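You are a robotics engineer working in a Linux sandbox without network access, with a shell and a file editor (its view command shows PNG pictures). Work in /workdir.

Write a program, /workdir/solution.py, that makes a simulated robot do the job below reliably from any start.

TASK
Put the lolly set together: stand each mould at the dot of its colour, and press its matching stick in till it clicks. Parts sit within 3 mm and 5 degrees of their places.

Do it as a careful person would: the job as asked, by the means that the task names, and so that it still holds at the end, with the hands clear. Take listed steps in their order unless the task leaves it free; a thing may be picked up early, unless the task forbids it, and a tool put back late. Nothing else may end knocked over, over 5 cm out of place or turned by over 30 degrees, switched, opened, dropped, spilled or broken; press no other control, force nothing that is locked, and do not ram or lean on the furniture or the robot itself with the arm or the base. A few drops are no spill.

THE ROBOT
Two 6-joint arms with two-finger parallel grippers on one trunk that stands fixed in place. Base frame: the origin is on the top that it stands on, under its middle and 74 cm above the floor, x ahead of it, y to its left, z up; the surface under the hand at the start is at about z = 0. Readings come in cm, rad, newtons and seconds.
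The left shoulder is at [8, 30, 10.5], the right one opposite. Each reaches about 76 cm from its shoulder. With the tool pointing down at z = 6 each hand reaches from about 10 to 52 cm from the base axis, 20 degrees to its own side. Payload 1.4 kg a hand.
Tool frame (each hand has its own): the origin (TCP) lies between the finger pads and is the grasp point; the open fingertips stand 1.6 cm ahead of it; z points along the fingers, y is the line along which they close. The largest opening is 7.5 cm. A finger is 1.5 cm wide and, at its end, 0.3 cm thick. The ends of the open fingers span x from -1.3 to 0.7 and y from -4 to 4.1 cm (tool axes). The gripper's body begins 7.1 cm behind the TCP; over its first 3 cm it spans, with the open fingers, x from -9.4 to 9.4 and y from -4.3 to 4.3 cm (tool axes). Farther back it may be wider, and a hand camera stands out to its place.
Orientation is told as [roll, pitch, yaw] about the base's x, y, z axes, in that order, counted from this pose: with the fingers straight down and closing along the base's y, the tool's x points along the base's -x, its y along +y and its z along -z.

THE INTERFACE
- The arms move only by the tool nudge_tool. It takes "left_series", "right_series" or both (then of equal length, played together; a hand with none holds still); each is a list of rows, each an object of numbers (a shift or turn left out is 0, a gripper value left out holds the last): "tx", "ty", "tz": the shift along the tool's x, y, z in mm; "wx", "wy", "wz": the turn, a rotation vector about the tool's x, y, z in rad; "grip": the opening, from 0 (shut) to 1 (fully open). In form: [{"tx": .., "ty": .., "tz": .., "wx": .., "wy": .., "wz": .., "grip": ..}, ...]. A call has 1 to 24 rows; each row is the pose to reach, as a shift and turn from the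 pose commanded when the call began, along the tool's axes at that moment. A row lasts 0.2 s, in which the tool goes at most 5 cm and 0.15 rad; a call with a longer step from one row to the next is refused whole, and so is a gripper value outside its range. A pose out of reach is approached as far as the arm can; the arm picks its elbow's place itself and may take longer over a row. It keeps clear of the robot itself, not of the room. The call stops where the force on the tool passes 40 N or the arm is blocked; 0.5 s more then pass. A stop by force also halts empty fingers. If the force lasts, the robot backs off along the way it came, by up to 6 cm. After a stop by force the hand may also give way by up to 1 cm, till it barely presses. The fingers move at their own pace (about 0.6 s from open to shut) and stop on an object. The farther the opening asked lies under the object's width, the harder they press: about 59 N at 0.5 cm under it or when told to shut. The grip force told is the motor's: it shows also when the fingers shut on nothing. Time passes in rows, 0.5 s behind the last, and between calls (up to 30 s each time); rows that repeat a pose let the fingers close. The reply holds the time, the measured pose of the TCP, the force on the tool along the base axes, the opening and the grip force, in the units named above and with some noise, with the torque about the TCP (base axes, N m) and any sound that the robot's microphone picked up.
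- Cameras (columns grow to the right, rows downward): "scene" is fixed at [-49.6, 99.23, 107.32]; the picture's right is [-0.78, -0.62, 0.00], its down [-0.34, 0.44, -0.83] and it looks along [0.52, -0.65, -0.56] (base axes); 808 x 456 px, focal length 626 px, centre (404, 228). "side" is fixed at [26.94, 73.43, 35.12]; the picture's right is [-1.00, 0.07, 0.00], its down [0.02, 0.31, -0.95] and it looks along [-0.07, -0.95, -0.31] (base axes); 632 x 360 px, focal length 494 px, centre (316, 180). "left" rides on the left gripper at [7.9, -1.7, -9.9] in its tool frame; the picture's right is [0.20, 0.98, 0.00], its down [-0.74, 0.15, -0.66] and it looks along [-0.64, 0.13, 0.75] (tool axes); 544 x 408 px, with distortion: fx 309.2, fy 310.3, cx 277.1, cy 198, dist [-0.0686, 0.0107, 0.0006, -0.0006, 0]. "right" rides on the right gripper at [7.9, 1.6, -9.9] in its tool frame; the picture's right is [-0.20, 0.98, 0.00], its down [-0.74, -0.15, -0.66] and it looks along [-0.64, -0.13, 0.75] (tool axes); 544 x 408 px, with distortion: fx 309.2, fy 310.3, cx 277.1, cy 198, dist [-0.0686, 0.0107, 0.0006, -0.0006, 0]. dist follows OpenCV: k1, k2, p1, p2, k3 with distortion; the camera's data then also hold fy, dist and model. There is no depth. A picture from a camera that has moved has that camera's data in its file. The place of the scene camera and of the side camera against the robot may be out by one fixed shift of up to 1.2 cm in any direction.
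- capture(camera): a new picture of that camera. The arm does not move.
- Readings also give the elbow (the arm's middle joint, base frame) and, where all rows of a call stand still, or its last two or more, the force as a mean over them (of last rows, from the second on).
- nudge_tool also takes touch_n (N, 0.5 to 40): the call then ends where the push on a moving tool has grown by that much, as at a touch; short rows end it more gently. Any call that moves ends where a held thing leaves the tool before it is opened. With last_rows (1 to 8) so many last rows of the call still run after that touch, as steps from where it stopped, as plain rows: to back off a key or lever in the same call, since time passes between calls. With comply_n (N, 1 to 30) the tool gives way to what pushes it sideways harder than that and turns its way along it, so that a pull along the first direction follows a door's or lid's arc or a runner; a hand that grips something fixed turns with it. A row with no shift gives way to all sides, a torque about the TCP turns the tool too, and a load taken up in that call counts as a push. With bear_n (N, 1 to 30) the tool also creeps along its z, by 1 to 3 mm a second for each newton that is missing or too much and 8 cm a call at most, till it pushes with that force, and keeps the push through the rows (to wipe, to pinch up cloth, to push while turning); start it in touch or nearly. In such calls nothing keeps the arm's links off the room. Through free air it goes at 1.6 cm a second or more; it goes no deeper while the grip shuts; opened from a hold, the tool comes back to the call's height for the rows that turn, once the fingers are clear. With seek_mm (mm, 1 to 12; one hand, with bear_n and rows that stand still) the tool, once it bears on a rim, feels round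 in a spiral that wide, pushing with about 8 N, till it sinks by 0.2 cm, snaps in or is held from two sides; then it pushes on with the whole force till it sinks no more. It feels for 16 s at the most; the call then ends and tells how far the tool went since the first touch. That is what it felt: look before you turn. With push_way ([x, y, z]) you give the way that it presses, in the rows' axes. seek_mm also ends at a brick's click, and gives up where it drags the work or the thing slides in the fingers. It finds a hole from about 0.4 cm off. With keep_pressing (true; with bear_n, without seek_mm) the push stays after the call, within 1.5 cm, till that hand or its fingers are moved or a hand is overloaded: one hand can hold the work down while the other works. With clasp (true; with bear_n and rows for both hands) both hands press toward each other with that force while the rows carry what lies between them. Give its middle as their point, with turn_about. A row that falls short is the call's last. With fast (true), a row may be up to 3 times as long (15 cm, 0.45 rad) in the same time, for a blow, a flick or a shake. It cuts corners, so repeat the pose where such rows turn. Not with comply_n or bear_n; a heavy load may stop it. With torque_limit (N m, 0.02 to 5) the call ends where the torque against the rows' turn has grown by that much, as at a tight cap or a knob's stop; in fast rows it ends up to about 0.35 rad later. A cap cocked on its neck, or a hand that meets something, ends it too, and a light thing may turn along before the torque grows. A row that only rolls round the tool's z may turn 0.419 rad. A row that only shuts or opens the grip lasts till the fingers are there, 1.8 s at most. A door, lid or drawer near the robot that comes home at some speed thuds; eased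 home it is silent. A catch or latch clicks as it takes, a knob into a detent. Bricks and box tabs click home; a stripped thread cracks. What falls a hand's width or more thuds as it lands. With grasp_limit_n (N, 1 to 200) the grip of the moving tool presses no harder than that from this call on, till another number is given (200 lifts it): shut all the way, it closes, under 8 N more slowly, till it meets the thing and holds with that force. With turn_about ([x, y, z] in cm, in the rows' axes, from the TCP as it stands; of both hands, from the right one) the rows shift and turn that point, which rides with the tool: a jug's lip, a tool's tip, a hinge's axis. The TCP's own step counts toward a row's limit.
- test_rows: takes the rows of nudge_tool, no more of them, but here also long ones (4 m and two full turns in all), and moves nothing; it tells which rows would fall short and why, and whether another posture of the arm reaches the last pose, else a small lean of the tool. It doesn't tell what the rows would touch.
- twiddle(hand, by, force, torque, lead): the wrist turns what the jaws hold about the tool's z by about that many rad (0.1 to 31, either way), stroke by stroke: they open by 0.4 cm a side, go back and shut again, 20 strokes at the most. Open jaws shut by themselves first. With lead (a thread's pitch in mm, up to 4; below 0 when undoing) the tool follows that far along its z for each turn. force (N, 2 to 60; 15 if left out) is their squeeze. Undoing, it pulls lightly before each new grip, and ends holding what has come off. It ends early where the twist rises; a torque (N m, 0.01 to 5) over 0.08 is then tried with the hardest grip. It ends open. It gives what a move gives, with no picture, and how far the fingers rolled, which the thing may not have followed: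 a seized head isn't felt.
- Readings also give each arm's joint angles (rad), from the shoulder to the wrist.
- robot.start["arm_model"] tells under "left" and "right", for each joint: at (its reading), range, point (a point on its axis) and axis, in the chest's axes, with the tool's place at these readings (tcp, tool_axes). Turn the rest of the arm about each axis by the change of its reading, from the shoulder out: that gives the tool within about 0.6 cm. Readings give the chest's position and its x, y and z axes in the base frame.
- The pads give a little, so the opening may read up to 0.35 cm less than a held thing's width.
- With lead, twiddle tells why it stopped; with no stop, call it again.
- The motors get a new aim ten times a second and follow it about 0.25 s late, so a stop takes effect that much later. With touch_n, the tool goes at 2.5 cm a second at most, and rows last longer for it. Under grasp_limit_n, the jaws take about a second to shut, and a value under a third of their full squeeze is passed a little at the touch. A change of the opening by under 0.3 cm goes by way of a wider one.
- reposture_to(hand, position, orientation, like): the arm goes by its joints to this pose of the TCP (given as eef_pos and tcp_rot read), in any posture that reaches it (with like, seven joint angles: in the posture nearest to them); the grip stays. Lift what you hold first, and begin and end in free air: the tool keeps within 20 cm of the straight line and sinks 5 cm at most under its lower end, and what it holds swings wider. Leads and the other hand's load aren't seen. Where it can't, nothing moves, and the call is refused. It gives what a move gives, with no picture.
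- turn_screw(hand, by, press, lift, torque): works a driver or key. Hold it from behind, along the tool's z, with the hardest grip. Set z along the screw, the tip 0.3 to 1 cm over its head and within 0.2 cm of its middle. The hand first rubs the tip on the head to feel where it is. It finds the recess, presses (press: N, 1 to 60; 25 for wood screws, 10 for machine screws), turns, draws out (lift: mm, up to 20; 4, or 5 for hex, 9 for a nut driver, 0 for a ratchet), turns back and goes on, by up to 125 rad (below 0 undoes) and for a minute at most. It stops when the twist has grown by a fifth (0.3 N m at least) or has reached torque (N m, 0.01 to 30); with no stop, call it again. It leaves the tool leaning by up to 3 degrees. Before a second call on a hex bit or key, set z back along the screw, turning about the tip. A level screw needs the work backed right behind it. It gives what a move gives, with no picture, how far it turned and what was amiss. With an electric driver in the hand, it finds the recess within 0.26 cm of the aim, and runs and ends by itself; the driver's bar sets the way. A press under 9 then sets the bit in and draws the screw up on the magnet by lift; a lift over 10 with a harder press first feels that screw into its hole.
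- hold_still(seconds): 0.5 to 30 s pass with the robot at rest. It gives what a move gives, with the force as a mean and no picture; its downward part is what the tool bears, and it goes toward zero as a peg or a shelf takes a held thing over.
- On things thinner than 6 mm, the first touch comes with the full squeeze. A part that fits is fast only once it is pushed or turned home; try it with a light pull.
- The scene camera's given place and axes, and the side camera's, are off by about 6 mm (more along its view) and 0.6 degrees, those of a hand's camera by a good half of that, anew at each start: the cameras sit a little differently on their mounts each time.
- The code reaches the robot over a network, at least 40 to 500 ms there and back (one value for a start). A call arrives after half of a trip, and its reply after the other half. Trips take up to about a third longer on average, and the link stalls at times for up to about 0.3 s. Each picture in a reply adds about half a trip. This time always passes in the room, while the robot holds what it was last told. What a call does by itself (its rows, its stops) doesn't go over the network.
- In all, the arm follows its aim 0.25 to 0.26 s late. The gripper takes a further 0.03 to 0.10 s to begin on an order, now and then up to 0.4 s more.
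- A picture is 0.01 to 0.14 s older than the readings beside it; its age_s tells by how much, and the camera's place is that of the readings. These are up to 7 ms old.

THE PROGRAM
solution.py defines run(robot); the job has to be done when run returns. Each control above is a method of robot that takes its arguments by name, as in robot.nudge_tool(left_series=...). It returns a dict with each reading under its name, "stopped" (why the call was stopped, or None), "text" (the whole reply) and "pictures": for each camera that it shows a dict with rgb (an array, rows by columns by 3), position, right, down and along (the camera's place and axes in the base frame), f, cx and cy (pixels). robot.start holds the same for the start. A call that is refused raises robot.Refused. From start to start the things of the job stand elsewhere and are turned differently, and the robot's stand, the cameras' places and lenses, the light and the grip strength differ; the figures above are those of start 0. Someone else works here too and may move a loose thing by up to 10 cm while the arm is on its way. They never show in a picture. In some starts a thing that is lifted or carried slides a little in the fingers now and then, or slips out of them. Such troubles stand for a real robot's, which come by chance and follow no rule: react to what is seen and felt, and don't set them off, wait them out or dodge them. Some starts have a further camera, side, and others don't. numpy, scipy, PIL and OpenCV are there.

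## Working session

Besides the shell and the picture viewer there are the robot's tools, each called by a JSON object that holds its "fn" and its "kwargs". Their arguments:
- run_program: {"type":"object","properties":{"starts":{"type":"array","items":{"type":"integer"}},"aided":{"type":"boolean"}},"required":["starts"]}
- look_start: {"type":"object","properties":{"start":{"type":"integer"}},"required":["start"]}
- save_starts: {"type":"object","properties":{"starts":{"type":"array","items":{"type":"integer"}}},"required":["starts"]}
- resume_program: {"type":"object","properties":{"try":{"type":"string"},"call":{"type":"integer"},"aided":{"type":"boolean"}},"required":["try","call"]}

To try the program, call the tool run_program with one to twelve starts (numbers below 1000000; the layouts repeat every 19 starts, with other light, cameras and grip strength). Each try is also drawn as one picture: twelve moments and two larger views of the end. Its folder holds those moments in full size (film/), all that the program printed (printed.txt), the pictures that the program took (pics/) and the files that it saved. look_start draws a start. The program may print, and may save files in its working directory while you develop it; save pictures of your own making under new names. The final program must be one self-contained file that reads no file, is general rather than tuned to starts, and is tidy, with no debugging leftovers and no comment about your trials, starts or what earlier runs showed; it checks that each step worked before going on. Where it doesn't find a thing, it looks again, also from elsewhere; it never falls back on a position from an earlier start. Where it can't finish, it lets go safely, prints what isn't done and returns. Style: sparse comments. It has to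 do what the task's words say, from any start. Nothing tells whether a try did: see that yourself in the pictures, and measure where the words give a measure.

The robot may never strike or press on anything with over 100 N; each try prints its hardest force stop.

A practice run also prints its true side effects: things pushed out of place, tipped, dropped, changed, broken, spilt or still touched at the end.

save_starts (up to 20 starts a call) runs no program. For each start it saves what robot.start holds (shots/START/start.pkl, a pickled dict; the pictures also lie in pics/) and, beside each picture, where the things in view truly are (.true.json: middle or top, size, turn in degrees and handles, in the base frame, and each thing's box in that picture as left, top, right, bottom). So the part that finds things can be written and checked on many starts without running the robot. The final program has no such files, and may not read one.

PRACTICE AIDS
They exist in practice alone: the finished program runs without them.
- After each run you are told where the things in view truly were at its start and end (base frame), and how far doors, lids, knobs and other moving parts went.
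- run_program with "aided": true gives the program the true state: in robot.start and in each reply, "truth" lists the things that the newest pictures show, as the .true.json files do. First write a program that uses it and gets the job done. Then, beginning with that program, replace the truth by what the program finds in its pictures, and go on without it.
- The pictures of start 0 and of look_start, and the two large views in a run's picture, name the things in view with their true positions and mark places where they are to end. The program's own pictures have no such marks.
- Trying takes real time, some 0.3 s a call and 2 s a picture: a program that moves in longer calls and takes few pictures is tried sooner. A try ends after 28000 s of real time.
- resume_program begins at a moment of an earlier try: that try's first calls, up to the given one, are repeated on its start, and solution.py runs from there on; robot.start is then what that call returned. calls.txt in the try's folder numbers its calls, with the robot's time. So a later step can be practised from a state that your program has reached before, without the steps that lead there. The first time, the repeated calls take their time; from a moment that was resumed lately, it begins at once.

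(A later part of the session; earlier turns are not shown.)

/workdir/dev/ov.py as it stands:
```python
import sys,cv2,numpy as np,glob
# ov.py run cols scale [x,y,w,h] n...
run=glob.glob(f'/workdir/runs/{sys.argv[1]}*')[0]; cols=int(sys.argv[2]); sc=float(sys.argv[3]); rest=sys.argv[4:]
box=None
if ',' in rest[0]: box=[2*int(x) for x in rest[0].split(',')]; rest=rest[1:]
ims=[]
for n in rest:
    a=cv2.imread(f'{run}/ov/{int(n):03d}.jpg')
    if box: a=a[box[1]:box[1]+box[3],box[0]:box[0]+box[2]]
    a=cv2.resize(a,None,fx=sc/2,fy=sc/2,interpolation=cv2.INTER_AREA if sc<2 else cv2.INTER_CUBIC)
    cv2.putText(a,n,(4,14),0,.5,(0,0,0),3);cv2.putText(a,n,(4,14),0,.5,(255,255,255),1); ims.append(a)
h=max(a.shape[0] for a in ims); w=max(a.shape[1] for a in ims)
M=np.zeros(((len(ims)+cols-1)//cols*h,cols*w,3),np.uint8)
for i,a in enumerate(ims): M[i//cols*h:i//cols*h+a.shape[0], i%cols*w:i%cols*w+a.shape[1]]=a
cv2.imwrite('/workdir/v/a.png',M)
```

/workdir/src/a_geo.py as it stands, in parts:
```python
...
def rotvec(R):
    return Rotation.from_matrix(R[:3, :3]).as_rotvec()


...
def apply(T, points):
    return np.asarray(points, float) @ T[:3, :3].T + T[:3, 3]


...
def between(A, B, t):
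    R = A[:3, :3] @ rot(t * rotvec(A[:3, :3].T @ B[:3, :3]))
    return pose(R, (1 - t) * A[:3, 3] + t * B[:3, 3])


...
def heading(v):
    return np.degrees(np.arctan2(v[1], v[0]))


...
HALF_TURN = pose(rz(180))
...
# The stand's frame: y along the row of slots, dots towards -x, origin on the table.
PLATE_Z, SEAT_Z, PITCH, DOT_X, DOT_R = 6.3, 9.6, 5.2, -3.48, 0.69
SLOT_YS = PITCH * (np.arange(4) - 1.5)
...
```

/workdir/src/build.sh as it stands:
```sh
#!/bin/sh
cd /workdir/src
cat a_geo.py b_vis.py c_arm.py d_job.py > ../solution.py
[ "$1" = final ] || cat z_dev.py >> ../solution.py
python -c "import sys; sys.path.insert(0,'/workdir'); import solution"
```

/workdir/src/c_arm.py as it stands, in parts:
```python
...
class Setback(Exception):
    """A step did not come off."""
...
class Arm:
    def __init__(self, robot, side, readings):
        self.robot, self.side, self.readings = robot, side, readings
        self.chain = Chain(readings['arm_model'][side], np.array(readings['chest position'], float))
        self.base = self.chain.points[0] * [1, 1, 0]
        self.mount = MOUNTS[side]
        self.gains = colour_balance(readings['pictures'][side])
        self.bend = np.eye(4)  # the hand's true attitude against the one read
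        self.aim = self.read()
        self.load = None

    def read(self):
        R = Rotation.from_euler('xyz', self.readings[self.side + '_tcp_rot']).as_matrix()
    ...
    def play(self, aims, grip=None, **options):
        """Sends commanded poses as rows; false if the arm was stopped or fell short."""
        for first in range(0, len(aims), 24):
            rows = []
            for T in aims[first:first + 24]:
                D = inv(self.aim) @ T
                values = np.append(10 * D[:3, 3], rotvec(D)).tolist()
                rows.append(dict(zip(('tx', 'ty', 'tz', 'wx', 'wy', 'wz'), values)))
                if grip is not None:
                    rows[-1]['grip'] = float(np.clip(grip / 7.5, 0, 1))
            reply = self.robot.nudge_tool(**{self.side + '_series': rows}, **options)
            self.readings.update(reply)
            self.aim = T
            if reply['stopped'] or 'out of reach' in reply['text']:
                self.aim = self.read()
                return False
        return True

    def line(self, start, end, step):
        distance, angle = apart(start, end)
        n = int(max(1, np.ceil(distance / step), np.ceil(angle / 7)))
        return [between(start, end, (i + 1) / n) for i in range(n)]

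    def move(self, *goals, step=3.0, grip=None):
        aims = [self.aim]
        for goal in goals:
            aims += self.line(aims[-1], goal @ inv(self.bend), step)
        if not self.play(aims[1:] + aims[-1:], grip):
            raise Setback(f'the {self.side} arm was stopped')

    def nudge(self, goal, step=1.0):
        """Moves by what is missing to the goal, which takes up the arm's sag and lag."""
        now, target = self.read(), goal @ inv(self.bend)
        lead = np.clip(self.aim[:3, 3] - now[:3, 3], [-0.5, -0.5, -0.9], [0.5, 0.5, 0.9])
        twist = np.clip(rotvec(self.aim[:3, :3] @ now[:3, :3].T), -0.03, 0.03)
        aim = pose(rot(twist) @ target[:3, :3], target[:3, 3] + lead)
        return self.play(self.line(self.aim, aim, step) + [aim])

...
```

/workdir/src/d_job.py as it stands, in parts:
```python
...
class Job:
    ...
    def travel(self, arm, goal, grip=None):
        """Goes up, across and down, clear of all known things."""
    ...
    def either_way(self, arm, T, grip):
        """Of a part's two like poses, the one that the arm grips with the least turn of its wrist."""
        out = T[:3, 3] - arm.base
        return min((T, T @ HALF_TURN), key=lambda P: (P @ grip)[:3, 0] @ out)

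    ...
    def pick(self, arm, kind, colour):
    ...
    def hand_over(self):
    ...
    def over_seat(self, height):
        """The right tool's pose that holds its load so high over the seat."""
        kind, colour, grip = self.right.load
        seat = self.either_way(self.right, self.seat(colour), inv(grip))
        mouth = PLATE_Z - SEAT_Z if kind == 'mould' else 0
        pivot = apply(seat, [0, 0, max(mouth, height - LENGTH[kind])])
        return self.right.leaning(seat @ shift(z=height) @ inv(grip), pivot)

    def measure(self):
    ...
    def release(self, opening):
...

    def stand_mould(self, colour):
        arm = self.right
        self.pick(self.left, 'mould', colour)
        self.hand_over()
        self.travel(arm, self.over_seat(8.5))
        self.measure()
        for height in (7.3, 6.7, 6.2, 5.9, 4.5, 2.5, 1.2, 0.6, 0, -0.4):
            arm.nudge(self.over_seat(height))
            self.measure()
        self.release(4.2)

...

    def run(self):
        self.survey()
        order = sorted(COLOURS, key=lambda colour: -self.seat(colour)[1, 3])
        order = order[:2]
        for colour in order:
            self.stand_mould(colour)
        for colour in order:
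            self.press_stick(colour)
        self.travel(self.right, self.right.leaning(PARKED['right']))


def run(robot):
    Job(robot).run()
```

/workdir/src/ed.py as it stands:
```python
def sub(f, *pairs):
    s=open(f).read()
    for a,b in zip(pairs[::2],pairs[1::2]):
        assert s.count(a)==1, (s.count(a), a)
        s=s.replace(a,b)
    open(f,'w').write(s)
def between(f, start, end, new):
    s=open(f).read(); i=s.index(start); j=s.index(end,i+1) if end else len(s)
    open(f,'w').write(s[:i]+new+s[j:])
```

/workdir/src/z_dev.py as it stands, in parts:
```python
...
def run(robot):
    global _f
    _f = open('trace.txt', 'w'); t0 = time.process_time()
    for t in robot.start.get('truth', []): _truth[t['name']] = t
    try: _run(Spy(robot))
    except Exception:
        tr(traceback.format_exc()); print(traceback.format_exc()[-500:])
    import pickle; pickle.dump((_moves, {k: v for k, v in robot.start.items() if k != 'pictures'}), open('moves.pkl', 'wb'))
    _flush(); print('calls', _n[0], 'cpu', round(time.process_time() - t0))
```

```bash
cd /workdir/runs/009_start4; awk '/== press_stick/{p=1} p' trace.txt | grep -v " stand \[" | cut -c1-200 | head -120
```

```text
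#131 t=151.8 == press_stick ['red']
#131 t=151.8 == pick ['right', 'stick', 'red']
#131 t=151.8 == travel ['right']
  #132 r n=18 at [ 33.53 -47.68  17.13] off [-0.06  0.06 -0.15] [-0.23 -0.05  0.15] F [-1.4  1.4 -1.3] w 3.61 
  #133 find red stick 0.92 mid [ 33.65 -47.63   8.33] zaxis [0.   0.03 1.  ] xhead 7.6 ([33.7, -47.4, 7.0], -81.0)
  #134 r n=4 at [ 33.79 -47.62  13.64] off [ 0.13 -0.04 -0.29] [0.07 0.51 0.42] F [ 2.5 -1.2  0.7] w 3.61 
  #135 r n=2 at [ 33.7  -47.59  14.  ] off [ 0.18 -0.05 -0.23] [-0.17  0.45  0.34] F [ 2.4 -1.1  0.6] w 3.61 
  #136 find red stick 0.85 mid [ 33.6  -47.57   8.46] zaxis [-0.01  0.02  1.  ] xhead 7.6 ([33.7, -47.4, 7.0], -81.0)
  #137 r n=4 at [ 33.53 -47.51  10.41] off [-0.05  0.01 -0.15] [-0.03  0.55  0.04] F [1.5 0.2 1.1] w 3.61 
  #138 r n=2 at [ 33.59 -47.52  10.35] off [-0.04  0.   -0.36] [-0.12  0.69  0.16] F [ 3.  -1.6  0.2] w 3.61 
  #139 r n=2 at [ 33.58 -47.5   10.35] off [-0.04  0.02 -0.57] [0.02 0.74 0.23] F [ 0.5 -0.5 -1. ] w 3.61 
  #140 r n=2 at [ 33.47 -47.49  10.47] off [-0.15  0.05 -0.66] [0.21 0.92 0.03] F [ 1.2 -1.2 -1.5] w 3.61 
  #141 find red stick 0.66 mid [ 33.77 -47.55   8.29] zaxis [-0.01  0.01  1.  ] xhead -171.9 ([33.7, -47.4, 7.0], -81.0)
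  #142 r n=2 at [ 33.67 -47.47  10.58] off [-0.23  0.11 -0.47] [-0.02  0.83 -0.13] F [-0.1  0.  -0.7] w 3.61 
  #143 r n=2 at [ 33.7  -47.48  10.58] off [-0.27  0.16 -0.27] [-0.12  0.53  0.03] F [-1.3  1.4 -1.5] w 3.61 
  #144 r n=2 at [ 33.84 -47.59  10.64] off [-0.18  0.11 -0.02] [-0.08  0.08  0.16] F [-1.   0.  -0.4] w 3.61 
  #145 r n=4 at [ 33.84 -47.6   10.64] off [-0.18  0.1  -0.02] [-0.08  0.08  0.16] F [-1.6  1.7  0.7] w 1.12 
  #146 r n=3 at [ 33.94 -47.58  12.51] off [-0.08  0.12 -0.15] [-0.08  0.08  0.16] F [-1.1  0.8 -0.9] w 1.12 
  #147 r n=4 at [ 33.89 -47.56  14.79] off [-0.03  0.16 -0.  ] [-0.18 -0.05  0.13] F [-1.4  1.6 -1.9] w 1.12 
  #148 r n=4 at [ 33.78 -47.59  17.11] off [-0.09  0.17 -0.03] [-0.27 -0.18  0.1 ] F [-1.5  0.8 -2.3] w 1.12 
  #149 load 0.85 tool in part [-0.11 -0.01  3.19] [ -25.51    0.13 -178.17] raw [-0.11 -0.01  3.19] [ -25.51    0.13 -178.17]
#149 t=173.4 == travel ['right']
  #150 r n=22 at [32.17 -5.71 20.77] off [ 0.01 -0.18  0.43] [ 0.45 -0.41  0.04] F [-0.5 -1.2 -1. ] w 1.12 
  #151 load 0.97 tool in part [-0.11 -0.01  3.19] [ -25.51    0.13 -178.17] raw [-0.07 -0.02  3.2 ] [ 25.55  -0.16 178.16]
  #151 MEASURE [-0.03  0.11  7.88] [-0.01  0.44 -0.1 ] tip [-0.07  0.1   2.13]
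  #152 r n=3 at [32.3  -5.56 19.05] off [ 0.17 -0.13  0.09] [-0.18  0.01 -0.02] F [1.2 1.2 1.1] w 1.12 
  #153 load 0.97 tool in part [-0.11 -0.01  3.19] [ -25.51    0.13 -178.17] raw [-0.07 -0.02  3.2 ] [ 25.56  -0.15 178.17]
  #153 MEASURE [-0.13  0.05  6.12] [ 0.45 -0.61 -0.08] tip [-0.07  0.1   0.37]
  #154 r n=3 at [32.24 -5.48 16.96] off [ 0.28 -0.03 -0.38] [-0.83  0.57 -0.1 ] F [2.2 2.  1.9] w 1.12 
  #155 load 0.98 tool in part [-0.11 -0.01  3.19] [ -25.51    0.13 -178.17] raw [-0.06 -0.02  3.21] [ -25.51    0.15 -178.18]
  #155 MEASURE [-0.12  0.04  3.99] [ 0.51 -0.66 -0.01] tip [-0.05  0.09 -1.76]
  #156 r n=3 at [32.05 -5.6  16.07] off [ 0.24 -0.11  0.22] [-0.11 -0.32 -0.02] F [1.8 1.9 3.7] w 1.12 
  #157 load 0.98 tool in part [-0.11 -0.01  3.19] [ -25.51    0.13 -178.17] raw [-0.06 -0.02  3.21] [ -25.57    0.14 -178.16]
  #157 MEASURE [0.02 0.06 3.15] [-0.34  1.16  0.05] tip [-0.09  0.03 -2.6 ]
  #158 r n=3 at [32.09 -5.54 15.47] off [ 0.22 -0.15  0.96] [ 0.38 -1.32 -0.02] F [1.3 0.9 6.1] w 1.12 
  #159 load 1.00 tool in part [-0.11 -0.01  3.19] [ -25.51    0.13 -178.17] raw [-0.06 -0.02  3.21] [ -25.41    0.14 -178.18]
  #159 MEASURE [-0.03  0.06  2.58] [-0.27  1.11  0.04] tip [-0.14  0.04 -3.17]
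  #160 r n=3 at [32.11 -5.48 14.9 ] off [ 0.23 -0.18  1.61] [ 0.93 -2.18  0.07] F [ 0.2 -0.4  6.7] w 1.12 
  #161 load 0.92 tool in part [-0.11 -0.01  3.19] [ -25.51    0.13 -178.17] raw [-0.1  -0.02  3.18] [ -23.85    0.14 -178.4 ]
  #161 MEASURE [-0.09  0.04  2.04] [-0.19  1.   -0.02] tip [-0.2   0.02 -3.71]
  #162 r n=2 at [32.14 -5.43 14.65] off [ 0.31 -0.16  1.7 ] [ 1.1  -2.35 -0.01] F [-0.7 -1.3  6. ] w 1.11 
  #163 load 0.98 tool in part [-0.11 -0.01  3.19] [ -25.51    0.13 -178.17] raw [-0.09 -0.01  3.18] [ -24.34    0.14 -178.34]
  #163 MEASURE [-0.13  0.02  1.78] [-0.08  0.76  0.02] tip [-0.2   0.01 -3.97]
  #164 r n=2 at [32.16 -5.41 14.43] off [ 0.42 -0.14  1.66] [ 1.33 -2.38  0.11] F [-0.4 -1.5  6.2] w 1.11 
  #165 load 1.00 tool in part [-0.11 -0.01  3.19] [ -25.51    0.13 -178.17] raw [-0.06 -0.02  3.21] [ -26.09    0.14 -178.08]
  #165 MEASURE [-0.16 -0.    1.53] [0.   0.59 0.02] tip [-0.21 -0.   -4.22]
  #166 r n=2 at [32.17 -5.37 14.08] off [ 0.55 -0.06  1.58] [ 1.51 -2.28  0.13] F [ 0.  -0.1  7. ] w 1.11 
  #167 load 1.00 tool in part [-0.11 -0.01  3.19] [ -25.51    0.13 -178.17] raw [-0.06 -0.02  3.2 ] [ -26.04    0.14 -178.09]
  #167 MEASURE [-0.17 -0.02  1.22] [0.   0.53 0.03] tip [-0.23 -0.02 -4.53]
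  #168 r n=2 at [32.14 -5.29 13.35] off [0.6  0.08 1.39] [ 1.32 -2.4   0.3 ] F [ 0.9 -0.2  6.2] w 1.11 
  #169 load 0.98 tool in part [-0.11 -0.01  3.19] [ -25.51    0.13 -178.17] raw [-0.09 -0.02  3.19] [ -25.75    0.14 -178.13]
  #169 MEASURE [-0.19 -0.06  0.49] [0.41 0.66 0.1 ] tip [-0.25 -0.02 -5.26]
  #170 TEXT None ['heard: snap']
  #170 r n=3 at [32.14 -5.31 12.9 ] off [0.6  0.06 1.54] [ 1.32 -2.4   0.3 ] F [1.5 0.8 9.6] w 1.11 
  #171 load 0.87 tool in part [-0.11 -0.01  3.19] [ -25.51    0.13 -178.17] raw [-0.1  -0.02  3.17] [ -25.71    0.13 -178.12]
  #171 MEASURE [-0.19 -0.07  0.04] [0.43 0.67 0.1 ] tip [-0.26 -0.03 -5.71]
  #172 r n=3 at [32.09 -5.34 12.88] off [0.55 0.03 2.12] [ 1.59 -2.73  0.23] F [ 2.3  0.7 10.7] w 1.11 
  #173 load 0.95 tool in part [-0.11 -0.01  3.19] [ -25.51    0.13 -178.17] raw [-0.1  -0.02  3.18] [ -25.5     0.13 -178.16]
  #173 MEASURE [-0.15 -0.05  0.04] [0.22 1.08 0.12] tip [-0.26 -0.03 -5.71]
  #174 r n=3 at [32.04 -5.36 12.87] off [0.5  0.01 2.71] [ 2.   -3.14  0.2 ] F [ 0.8 -0.5 14.4] w 1.11 
  #175 load 0.95 tool in part [-0.11 -0.01  3.19] [ -25.51    0.13 -178.17] raw [-0.09 -0.02  3.18] [ -25.93    0.14 -178.1 ]
  #175 MEASURE [-0.12 -0.05  0.05] [-0.02  1.58  0.1 ] tip [-0.27 -0.05 -5.7 ]
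  #176 r n=3 at [32.07 -5.34 12.83] off [0.53 0.03 3.27] [ 2.37 -3.57  0.26] F [ 0.9  1.3 16.1] w 1.11 
  #177 load 0.96 tool in part [-0.11 -0.01  3.19] [ -25.51    0.13 -178.17] raw [-0.11 -0.02  3.16] [ -26.72    0.14 -177.99]
  #177 MEASURE [-0.17 -0.06  0.03] [-0.23  2.09  0.18] tip [-0.38 -0.09 -5.72]
  #178 r n=3 at [32.06 -5.34 12.76] off [0.52 0.03 3.8 ] [ 2.83 -4.15  0.29] F [-0.7 -1.6 19.4] w 1.12 
  #179 load 0.91 tool in part [-0.11 -0.01  3.19] [ -25.51    0.13 -178.17] raw [-0.14 -0.02  3.12] [ -27.82    0.14 -177.82]
  #179 MEASURE [-0.22 -0.06  0.  ] [-0.54  2.9   0.17] tip [-0.51 -0.11 -5.74]
  #180 r n=3 at [32.13 -5.3  12.71] off [0.59 0.07 4.35] [ 3.22 -4.69  0.25] F [ 0.3 -1.6 21.1] w 1.12 
  #181 load 0.96 tool in part [-0.11 -0.01  3.19] [ -25.51    0.13 -178.17] raw [-0.17 -0.02  3.1 ] [ -29.15    0.14 -177.6 ]
  #181 MEASURE [-0.33 -0.06 -0.02] [-0.69  3.53  0.14] tip [-0.68 -0.13 -5.76]
  #182 r n=3 at [32.15 -5.3  12.67] off [0.61 0.07 4.91] [ 3.37 -5.    0.27] F [-2.1 -2.9 23.4] w 1.12 
  #183 load 0.98 tool in part [-0.16 -0.02  3.09] [ -30.11    0.14 -177.46] raw [-0.16 -0.02  3.09] [ -30.11    0.14 -177.46]
  #183 MEASURE [-0.15 -0.04  0.06] [-0.81  0.96  0.21] tip [-0.25 -0.13 -5.69]
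  #184 r n=3 at [32.18 -5.3  12.4 ] off [0.64 0.07 5.24] [ 3.73 -5.43  0.35] F [-2.9 -2.5 24.6] w 1.12 
  #185 load 0.98 tool in part [-0.16 -0.02  3.09] [ -30.11    0.14 -177.46] raw [-0.07 -0.03  3.09] [ 32.55  -0.15 177.03]
  #185 MEASURE [-0.22 -0.04  0.04] [-1.09  1.8   0.19] tip [-0.4  -0.15 -5.71]
  #186 r n=3 at [32.26 -5.42 12.9 ] off [ 0.08 -0.12  0.5 ] [ 0.27 -0.52 -0.07] F [-0.6 -1.3  2.8] w 1.12 
#186 t=204.9 == release []
  #187 r n=4 at [32.31 -5.39 12.88] off [ 0.13 -0.09  0.48] [ 0.39 -0.72 -0.17] F [-0.8 -0.7  1.1] w 3.03 
  #188 r n=5 at [32.37 -5.57 17.39] off [ 0.06 -0.18  0.01] [ 0.14 -0.08 -0.02] F [-2.1 -1.5 -0.2] w 3.03 
#189 t=208.1 == press_stick ['yellow']
#189 t=208.1 == pick ['right', 'stick', 'yellow']
#189 t=208.1 == travel ['right']
  #190 r n=21 at [ 46.25 -46.3   17.49] off [-0.02  0.07  0.32] [-0.37 -0.47 -0.14] F [-3.2  1.5 -1.9] w 3.6 
  #191 find yellow stick 0.98 mid [ 45.99 -45.79   8.28] zaxis [-0.02  0.03  1.  ] xhead 7.9 ([46.0, -45.6, 7.0], -81.0)
  #192 r n=4 at [ 46.03 -45.88  13.52] off [ 0.08 -0.15 -0.36] [ 0.35  0.53 -0.14] F [ 2.2 -1.2  0.4] w 3.6 
  #193 r n=2 at [ 46.02 -45.72  13.77] off [ 0.15 -0.14 -0.47] [ 0.51  0.75 -0.17] F [ 3.5 -1.7  2.2] w 3.6 
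  #194 find yellow stick 0.89 mid [ 46.08 -45.56   8.31] zaxis [-0.02  0.02  1.  ] xhead 8.1 ([46.0, -45.6, 7.0], -81.0)
  #195 r n=4 at [ 46.01 -45.63   9.95] off [-0.02 -0.11 -0.46] [-0.07  0.53 -0.1 ] F [ 2.9 -1.5  0.8] w 3.6 
  #196 r n=2 at [ 45.8  -45.55  10.12] off [-0.24 -0.14 -0.74] [ 0.1   1.38 -0.24] F [-0.9  0.5 -0.8] w 3.6 
  #197 r n=2 at [ 46.12 -45.56  10.5 ] off [-0.15 -0.18 -0.65] [ 0.25  1.18 -0.08] F [ 0.7 -1.7 -0.1] w 3.6 
  #198 find yellow stick 0.61 mid [ 46.09 -45.53   8.3 ] zaxis [-0.01  0.02  1.  ] xhead 8.2 ([46.0, -45.6, 7.0], -81.0)
  #199 r n=4 at [ 46.13 -45.52  10.51] off [-0.14 -0.14 -0.64] [ 0.3   1.19 -0.07] F [-0.3 -0.6 -0.3] w 1.1 
  #200 r n=3 at [ 46.13 -45.49  12.8 ] off [-0.14 -0.11 -0.35] [ 0.11  0.59 -0.14] F [-1.9 -0.4 -1.4] w 1.1 
  #201 r n=3 at [ 46.14 -45.45  15.04] off [-0.13 -0.04  0.18] [-0.23 -0.45 -0.23] F [-3.3  1.3 -1.7] w 1.1 
  #202 r n=3 at [ 46.21 -45.5   17.01] off [-0.05 -0.02  0.18] [-0.24 -0.74 -0.07] F [-4.   1.4 -1.5] w 1.1 
  #203 load 0.83 tool in part [-0.01  0.01  3.02] [ -0.36 -16.24  -0.48] raw [-0.01  0.01  3.02] [ -0.36 -16.24  -0.48]
#203 t=225.6 == travel ['right']
  #204 r n=21 at [ 33.48 -10.56  20.  ] off [ 0.02 -0.22  0.21] [ 0.35 -0.37  0.22] F [-0.1 -0.2  1. ] w 1.1 
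  #205 load 0.91 tool in part [-0.01  0.01  3.02] [ -0.36 -16.24  -0.48] raw [0.02 0.01 2.99] [ -0.37 -15.92  -0.46]
  #205 MEASURE [-0.15  0.08  7.34] [0.35 0.21 0.36] tip [-0.17  0.11  1.59]
  #206 r n=2 at [ 33.62 -10.51  18.84] off [ 0.02 -0.16 -0.12] [0.1  0.14 0.22] F [1.1 0.3 1.4] w 1.1 
  #207 load 0.95 tool in part [-0.01  0.01  3.02] [ -0.36 -16.24  -0.48] raw [0.03 0.01 3.01] [ -0.37 -15.8   -0.46]
  #207 MEASURE [0.   0.03 6.14] [-0.01  0.56 -0.07] tip [-0.05  0.03  0.39]
  #208 r n=3 at [ 33.67 -10.43  16.97] off [ 0.09 -0.03 -0.35] [-0.26  0.92  0.12] F [2.2 1.  1.4] w 1.1 
  #209 load 0.93 tool in part [-0.01  0.01  3.02] [ -0.36 -16.24  -0.48] raw [-0.    0.01  3.05] [ -0.37 -15.76  -0.48]
  #209 MEASURE [0.05 0.07 4.25] [-0.23  0.85 -0.07] tip [-0.03  0.05 -1.49]
  #210 r n=3 at [ 33.57 -10.53  15.28] off [ 0.06 -0.02 -0.28] [-0.51  0.59  0.01] F [2.8 0.8 1.3] w 1.1 
  #211 load 0.88 tool in part [-0.01  0.01  3.02] [ -0.36 -16.24  -0.48] raw [-0.    0.01  3.03] [ -0.37 -16.15  -0.5 ]
  #211 MEASURE [-0.01 -0.03  2.59] [-0.34 -0.24 -0.08] tip [ 0.02 -0.06 -3.16]
  #212 r n=2 at [ 33.61 -10.53  14.59] off [ 0.08 -0.04 -0.19] [-0.73  0.51 -0.09] F [1.7 1.  1.6] w 1.1 
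  #213 load 1.00 tool in part [-0.01  0.01  3.02] [ -0.36 -16.24  -0.48] raw [0.01 0.01 3.04] [ -0.37 -15.69  -0.52]
  #213 MEASURE [-0.01 -0.    1.89] [-0.32 -0.08 -0.08] tip [ 0.   -0.04 -3.86]
  #214 r n=2 at [ 33.57 -10.59  14.5 ] off [ 0.03 -0.09  0.31] [-0.33 -0.18 -0.26] F [0.4 0.7 2. ] w 1.1 
  #215 load 0.93 tool in part [-0.01  0.01  3.02] [ -0.36 -16.24  -0.48] raw [0.   0.01 3.03] [ -0.37 -16.04  -0.5 ]
  #215 MEASURE [-0.04  0.03  1.83] [ 0.08 -0.84 -0.02] tip [ 0.04  0.04 -3.91]
  #216 r n=2 at [ 33.6  -10.54  14.29] off [-0.03 -0.04  0.93] [ 0.01 -1.01  0.11] F [0.1 0.8 6.2] w 1.1 
  #217 load 0.87 tool in part [-0.01  0.01  3.02] [ -0.36 -16.24  -0.48] raw [0.01 0.01 3.01] [ -0.37 -15.96  -0.5 ]
  #217 MEASURE [-0.01  0.06  1.62] [ 0.17 -0.91  0.35] tip [ 0.09  0.08 -4.13]
```

View /workdir/runs/009_start4/film.png

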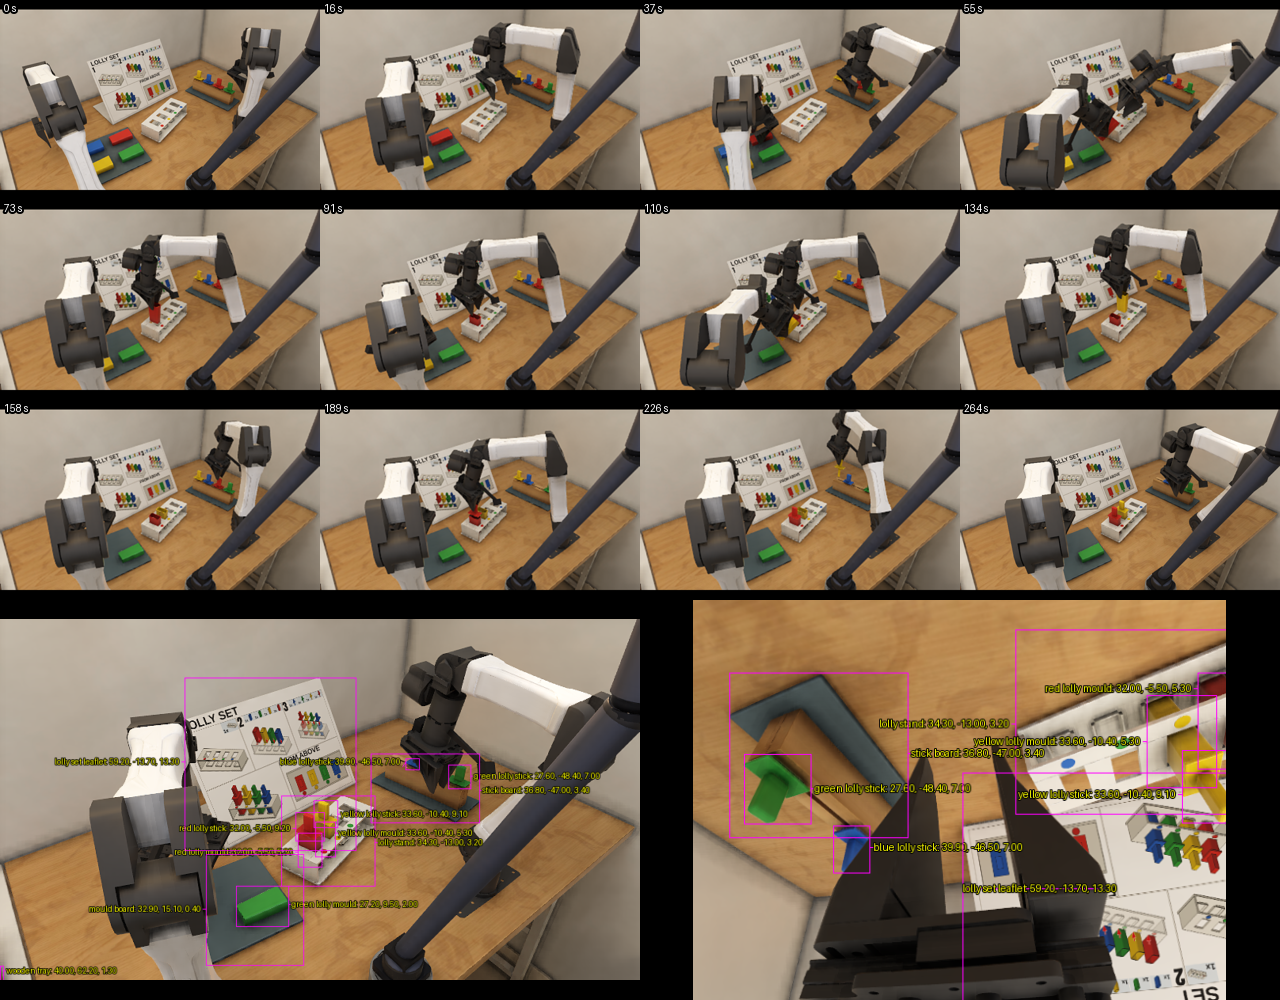

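```bash
cd /workdir/runs/009_start4; awk '/#217 MEAS/{p=1} p' trace.txt | grep -v " stand \[\| load" | cut -c1-150 | head -20; echo; sed -n '/== hand_over/,/== release/p' trace.txt | grep " r n=\|MEAS" | sed -n 9,32p| cut -c1-150; cd /workdir; python dev/ov.py 009 5 2.2 200,20,150,220 149 151 153 155 157 161 167 171 189 141
```

```text
  #217 MEASURE [-0.01  0.06  1.62] [ 0.17 -0.91  0.35] tip [ 0.09  0.08 -4.13]
  #218 r n=2 at [ 33.67 -10.56  14.06] off [-0.03 -0.02  1.49] [ 0.56 -1.68  0.21] F [-0.7 -0.5  6.1] w 1.1 
  #219 MEASURE [0.02 0.04 1.44] [ 0.37 -0.87  0.18] tip [ 0.11  0.08 -4.3 ]
  #220 r n=2 at [ 33.71 -10.51  13.64] off [-0.02  0.04  1.42] [ 0.83 -1.84  0.22] F [-1.  -0.2  5. ] w 1.1 
  #221 MEASURE [0.09 0.06 1.01] [ 0.2  -0.18 -0.  ] tip [ 0.1   0.08 -4.74]
  #222 r n=2 at [ 33.76 -10.5   13.2 ] off [0.09 0.12 1.47] [ 1.08 -1.83  0.22] F [-0.4  0.9  7. ] w 1.1 
  #223 MEASURE [0.13 0.06 0.59] [ 0.24 -0.26  0.01] tip [ 0.15  0.09 -5.16]
  #224 TEXT None ['heard: snap']
  #224 r n=3 at [ 33.8  -10.47  12.7 ] off [0.13 0.15 1.57] [ 1.11 -1.94  0.16] F [-0.8  0.9  8.8] w 1.1 
  #225 MEASURE [0.18 0.06 0.08] [ 0.25 -0.31 -0.01] tip [ 0.21  0.09 -5.67]
  #226 r n=3 at [ 33.74 -10.51  12.65] off [0.07 0.11 2.12] [ 1.38 -2.28  0.21] F [ 0.4  1.2 11.4] w 1.1 
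  #227 MEASURE [0.13 0.05 0.06] [ 0.38 -0.73  0.  ] tip [ 0.2   0.09 -5.69]
  #228 r n=3 at [ 33.73 -10.52  12.63] off [0.06 0.1  2.7 ] [ 1.52 -2.54  0.22] F [ 0.9  1.4 14.6] w 1.09 
  #229 MEASURE [0.12 0.04 0.07] [ 0.51 -1.09 -0.  ] tip [ 0.23  0.1  -5.68]
  #230 r n=3 at [ 33.74 -10.5   12.56] off [0.07 0.12 3.23] [ 2.09 -3.33  0.21] F [-1.   0.7 17. ] w 1.1 
  #231 MEASURE [0.2  0.05 0.04] [ 0.82 -2.06  0.01] tip [ 0.41  0.13 -5.71]
  #232 r n=3 at [ 33.77 -10.47  12.51] off [0.1  0.15 3.78] [ 2.49 -3.93  0.16] F [-2.1  0.  20.8] w 1.1 
  #233 MEASURE [0.28 0.05 0.01] [ 0.99 -2.74  0.03] tip [ 0.55  0.15 -5.73]
  #234 r n=3 at [ 33.82 -10.48  12.47] off [0.15 0.14 4.34] [ 2.82 -4.49  0.22] F [-2.7 -0.8 23.1] w 1.1 
  #235 MEASURE [ 0.33  0.04 -0.  ] [ 1.13 -3.38  0.07] tip [ 0.67  0.15 -5.74]

  #50 r n=3 at [32.06 -5.54 16.61] off [ 0.03 -0.13 -0.08] [-0.14  0.46 -0.39] F [1.2 0.8 1.1] w 2.47 
  #51 MEASURE [0.04 0.03 7.24] [-0.35  0.54 -0.04] tip [-0.05 -0.03 -1.56]
  #52 r n=2 at [32.06 -5.45 15.69] off [ 0.05 -0.01 -0.46] [-0.61  0.81 -0.32] F [2.4 1.6 0.8] w 2.47 
  #53 MEASURE [0.09 0.1  6.29] [-0.4   0.44  0.07] tip [ 0.03  0.04 -2.51]
  #54 r n=2 at [31.97 -5.57 15.67] off [ 0.02 -0.   -0.4 ] [-0.46  0.66 -0.05] F [2.9 2.8 0.2] w 2.47 
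  #55 MEASURE [-0.07  0.07  6.3 ] [ 0.04 -0.23  0.33] tip [-0.03  0.07 -2.5 ]
  #56 r n=2 at [32.05 -5.6  15.4 ] off [ 0.01  0.01 -0.26] [-0.46  0.42  0.04] F [1.7 1.2 0.7] w 2.47 
  #57 MEASURE [-0.05  0.07  6.01] [ 0.02 -0.17  0.34] tip [-0.03  0.07 -2.79]
  #58 r n=3 at [32.09 -5.62 13.68] off [-0.02  0.04 -0.48] [-0.57  0.46  0.19] F [2.4 2.3 1.3] w 2.47 
  #59 MEASURE [-0.04  0.08  4.28] [-0.06  0.07  0.27] tip [-0.05  0.07 -4.52]
  #60 r n=3 at [32.16 -5.62 11.93] off [-0.01  0.1  -0.45] [-0.64  0.5   0.35] F [1.2 2.6 1. ] w 2.47 
  #61 MEASURE [0.05 0.01 2.53] [-0.05  0.06  0.12] tip [ 0.04  0.   -6.27]
  #62 r n=3 at [32.17 -5.63 10.65] off [ 0.04  0.12 -0.39] [-0.43  0.39  0.33] F [1.9 2.  0.9] w 2.47 
  #63 MEASURE [ 0.07 -0.04  1.25] [ 0.03 -0.13 -0.03] tip [ 0.09 -0.04 -7.55]
  #64 r n=2 at [32.09 -5.68 10.05] off [ 0.04  0.05 -0.34] [-0.36  0.28  0.3 ] F [1.4 1.5 0.7] w 2.47 
  #65 MEASURE [-0.01 -0.07  0.66] [ 0.05 -0.11 -0.04] tip [ 0.01 -0.07 -8.14]
  #66 r n=2 at [32.11 -5.68  9.46] off [ 0.07 -0.02 -0.28] [-0.24  0.08  0.15] F [-1.8 -0.5 -0.8] w 2.47 
  #67 MEASURE [ 0.   -0.07  0.08] [ 0.13 -0.18 -0.1 ] tip [ 0.03 -0.05 -8.72]
  #68 r n=2 at [32.06 -5.59  9.45] off [0.04 0.   0.19] [-0.08 -0.01  0.16] F [1.5 0.6 2.1] w 2.47 
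  #69 MEASURE [ 0.02 -0.06  0.07] [ 0.16 -0.23 -0.17] tip [ 0.05 -0.03 -8.73]
  #91 r n=13 at [22.82 -7.75 21.73] off [0.02 0.08 0.01] [-0.47  0.06  0.01] F [1.1 0.  0.7] w 4.76 
  #93 r n=5 at [24.32 -3.92 18.45] off [ 0.01 -0.11  0.22] [ 0.02 -0.26 -0.17] F [ 0.1 -0.8  0.5] w 4.76 
  #94 r n=2 at [24.39 -3.74 18.1 ] off [ 0.08 -0.05  0.09] [-0.02 -0.11 -0.17] F [ 1.6 -0.7  1.5] w 4.76 
  #95 r n=2 at [24.37 -3.71 18.12] off [ 0.14  0.05 -0.02] [ 0.05  0.02 -0.05] F [2.2 0.5 0.8] w 4.76 
```

View /workdir/v/a.png

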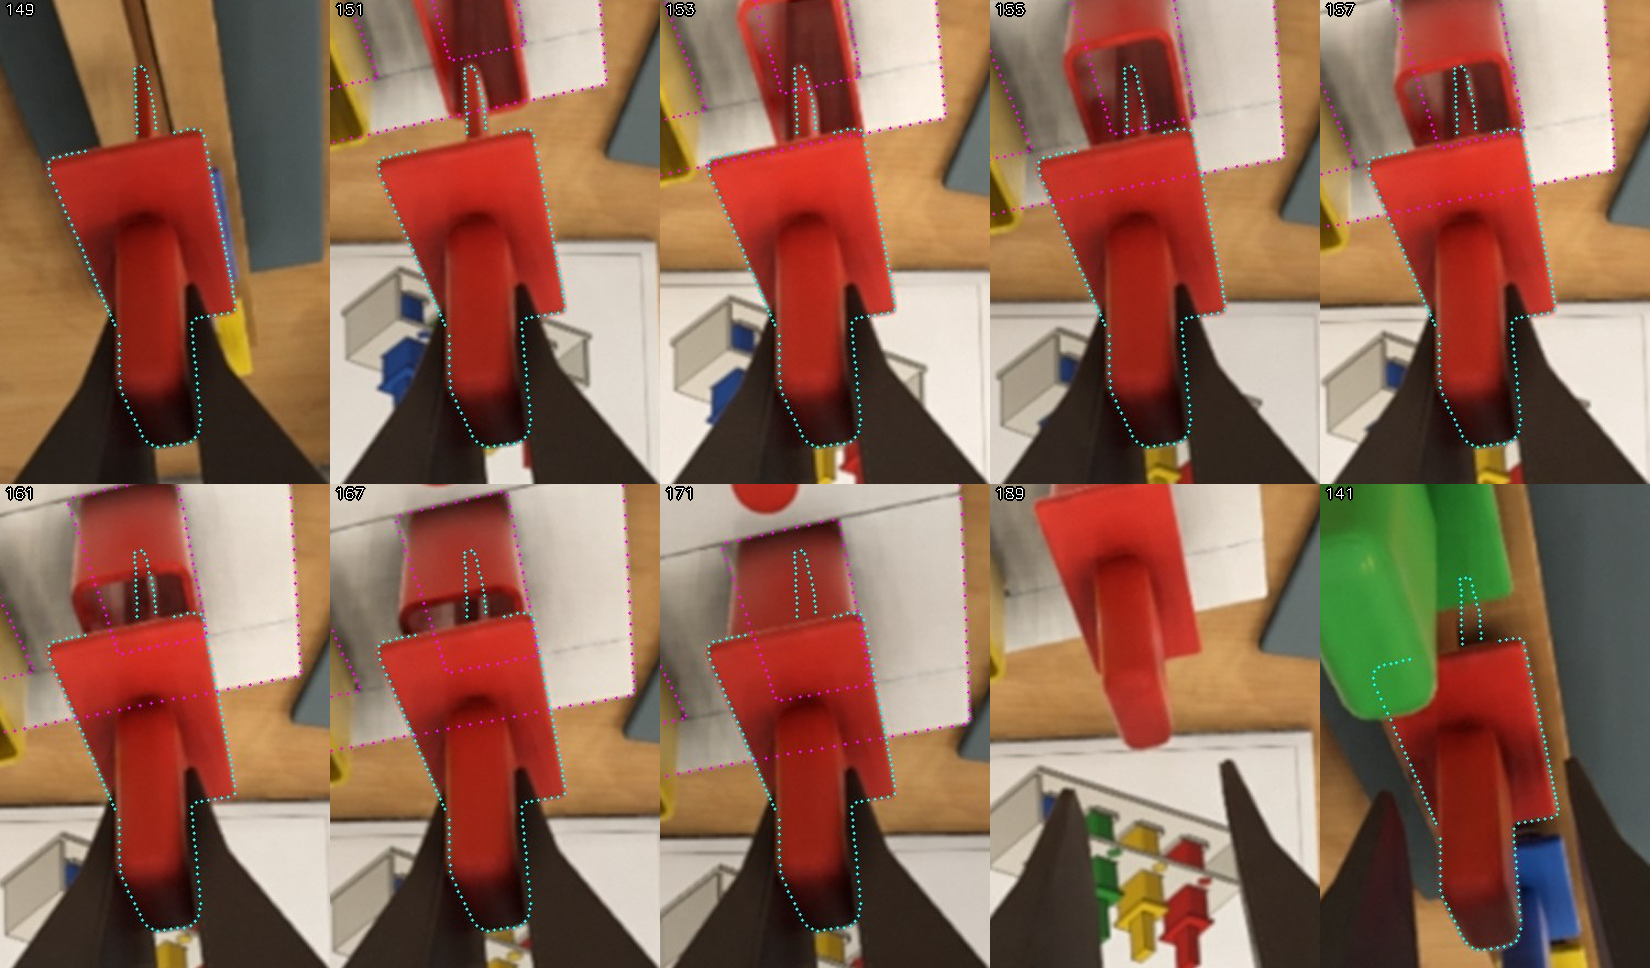

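```bash
cd /workdir/src; python - <<'E'
from ed import *
sub('a_geo.py','6.3, 9.6, 5.2','6.3, 9.65, 5.2')
sub('c_arm.py','''    def nudge(self, goal, step=1.0):''','''    def nudge(self, goal, firm=1.0):''',
'''        lead = np.clip(self.aim[:3, 3] - now[:3, 3], [-0.5, -0.5, -0.9], [0.5, 0.5, 0.9])
        twist = np.clip(rotvec(self.aim[:3, :3] @ now[:3, :3].T), -0.03, 0.03)
''','''        most = firm * np.array([0.5, 0.5, 0.9])
        lead = np.clip(self.aim[:3, 3] - now[:3, 3], -most, most)
        twist = np.clip(rotvec(self.aim[:3, :3] @ now[:3, :3].T), -0.03 * firm, 0.03 * firm)
''',"self.line(self.aim, aim, step) + [aim]","self.line(self.aim, aim, 1.0) + [aim]",
"            self.aim = T\n","            self.aim = T\n            self.clicked |= 'snap' in reply['text'] or 'click' in reply['text']\n",
"        self.load = None\n","        self.load = None\n        self.clicked = False\n")
sub('d_job.py',"min((T, T @ HALF_TURN), key=lambda P: (P @ grip)[:3, 0] @ out)","min((T, T @ HALF_TURN), key=lambda P: (P @ grip)[:3, 0] @ out)")
between('d_job.py','    def stand_mould(','    def run(self)','''    def step_to(self, height, firm=1.0):
        self.right.nudge(self.over_seat(height), firm)
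        return self.measure()

    def line_up(self, high, low, point, within, firm=1.0):
        """Creeps down between two heights till a point of the load is over its place."""
        for height in np.linspace(high, low, 6):
            off = self.step_to(height, firm)
            if (abs(apply(off, [0, 0, point])[:2]) < within).all() and abs(heading(off[:3, 0])) < 1.5:
                break

    def stand_mould(self, colour):
        arm = self.right
        self.pick(self.left, 'mould', colour)
        self.hand_over()
        self.travel(arm, self.over_seat(8.5))
        self.measure()
        for _ in range(4):
            self.step_to(7.2)
            self.line_up(6.5, 6.0, -8.8, [0.13, 0.08])
            if self.step_to(4.2)[2, 3] > 5.0:
                continue
            for height in (2.5, 1.2, 0.4, -0.4):
                off = self.step_to(height)
            if off[2, 3] < 0.2:
                break
        else:
            raise Setback(f'the {colour} mould does not go in')
        self.release(4.2)

    def press_stick(self, colour):
        arm = self.right
        self.pick(arm, 'stick', colour)
        self.travel(arm, self.over_seat(7.7))
        self.measure()
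        arm.clicked = False
        self.line_up(6.9, 6.3, -5.75, [0.4, 0.3])
        for height in (4.5, 3.2, 2.0):
            self.step_to(height, 2)
        self.line_up(1.4, 0.9, -0.7, [0.12, 0.08], 2)
        for depth in (0.3, -0.3, -0.8, -1.3, -1.8, -2.3):
            if arm.clicked:
                break
            self.step_to(depth, 2.5)
        if not arm.clicked:
            raise Setback(f'the {colour} stick does not click')
        arm.move(arm.pose)
        self.release(3.0)

''')
sub('d_job.py',"        order = order[:2]\n","")
sub('z_dev.py',"print(traceback.format_exc()[-500:])","print(traceback.format_exc().split('\\n')[-2])")
E
./build.sh
```

```text
(no output)
```

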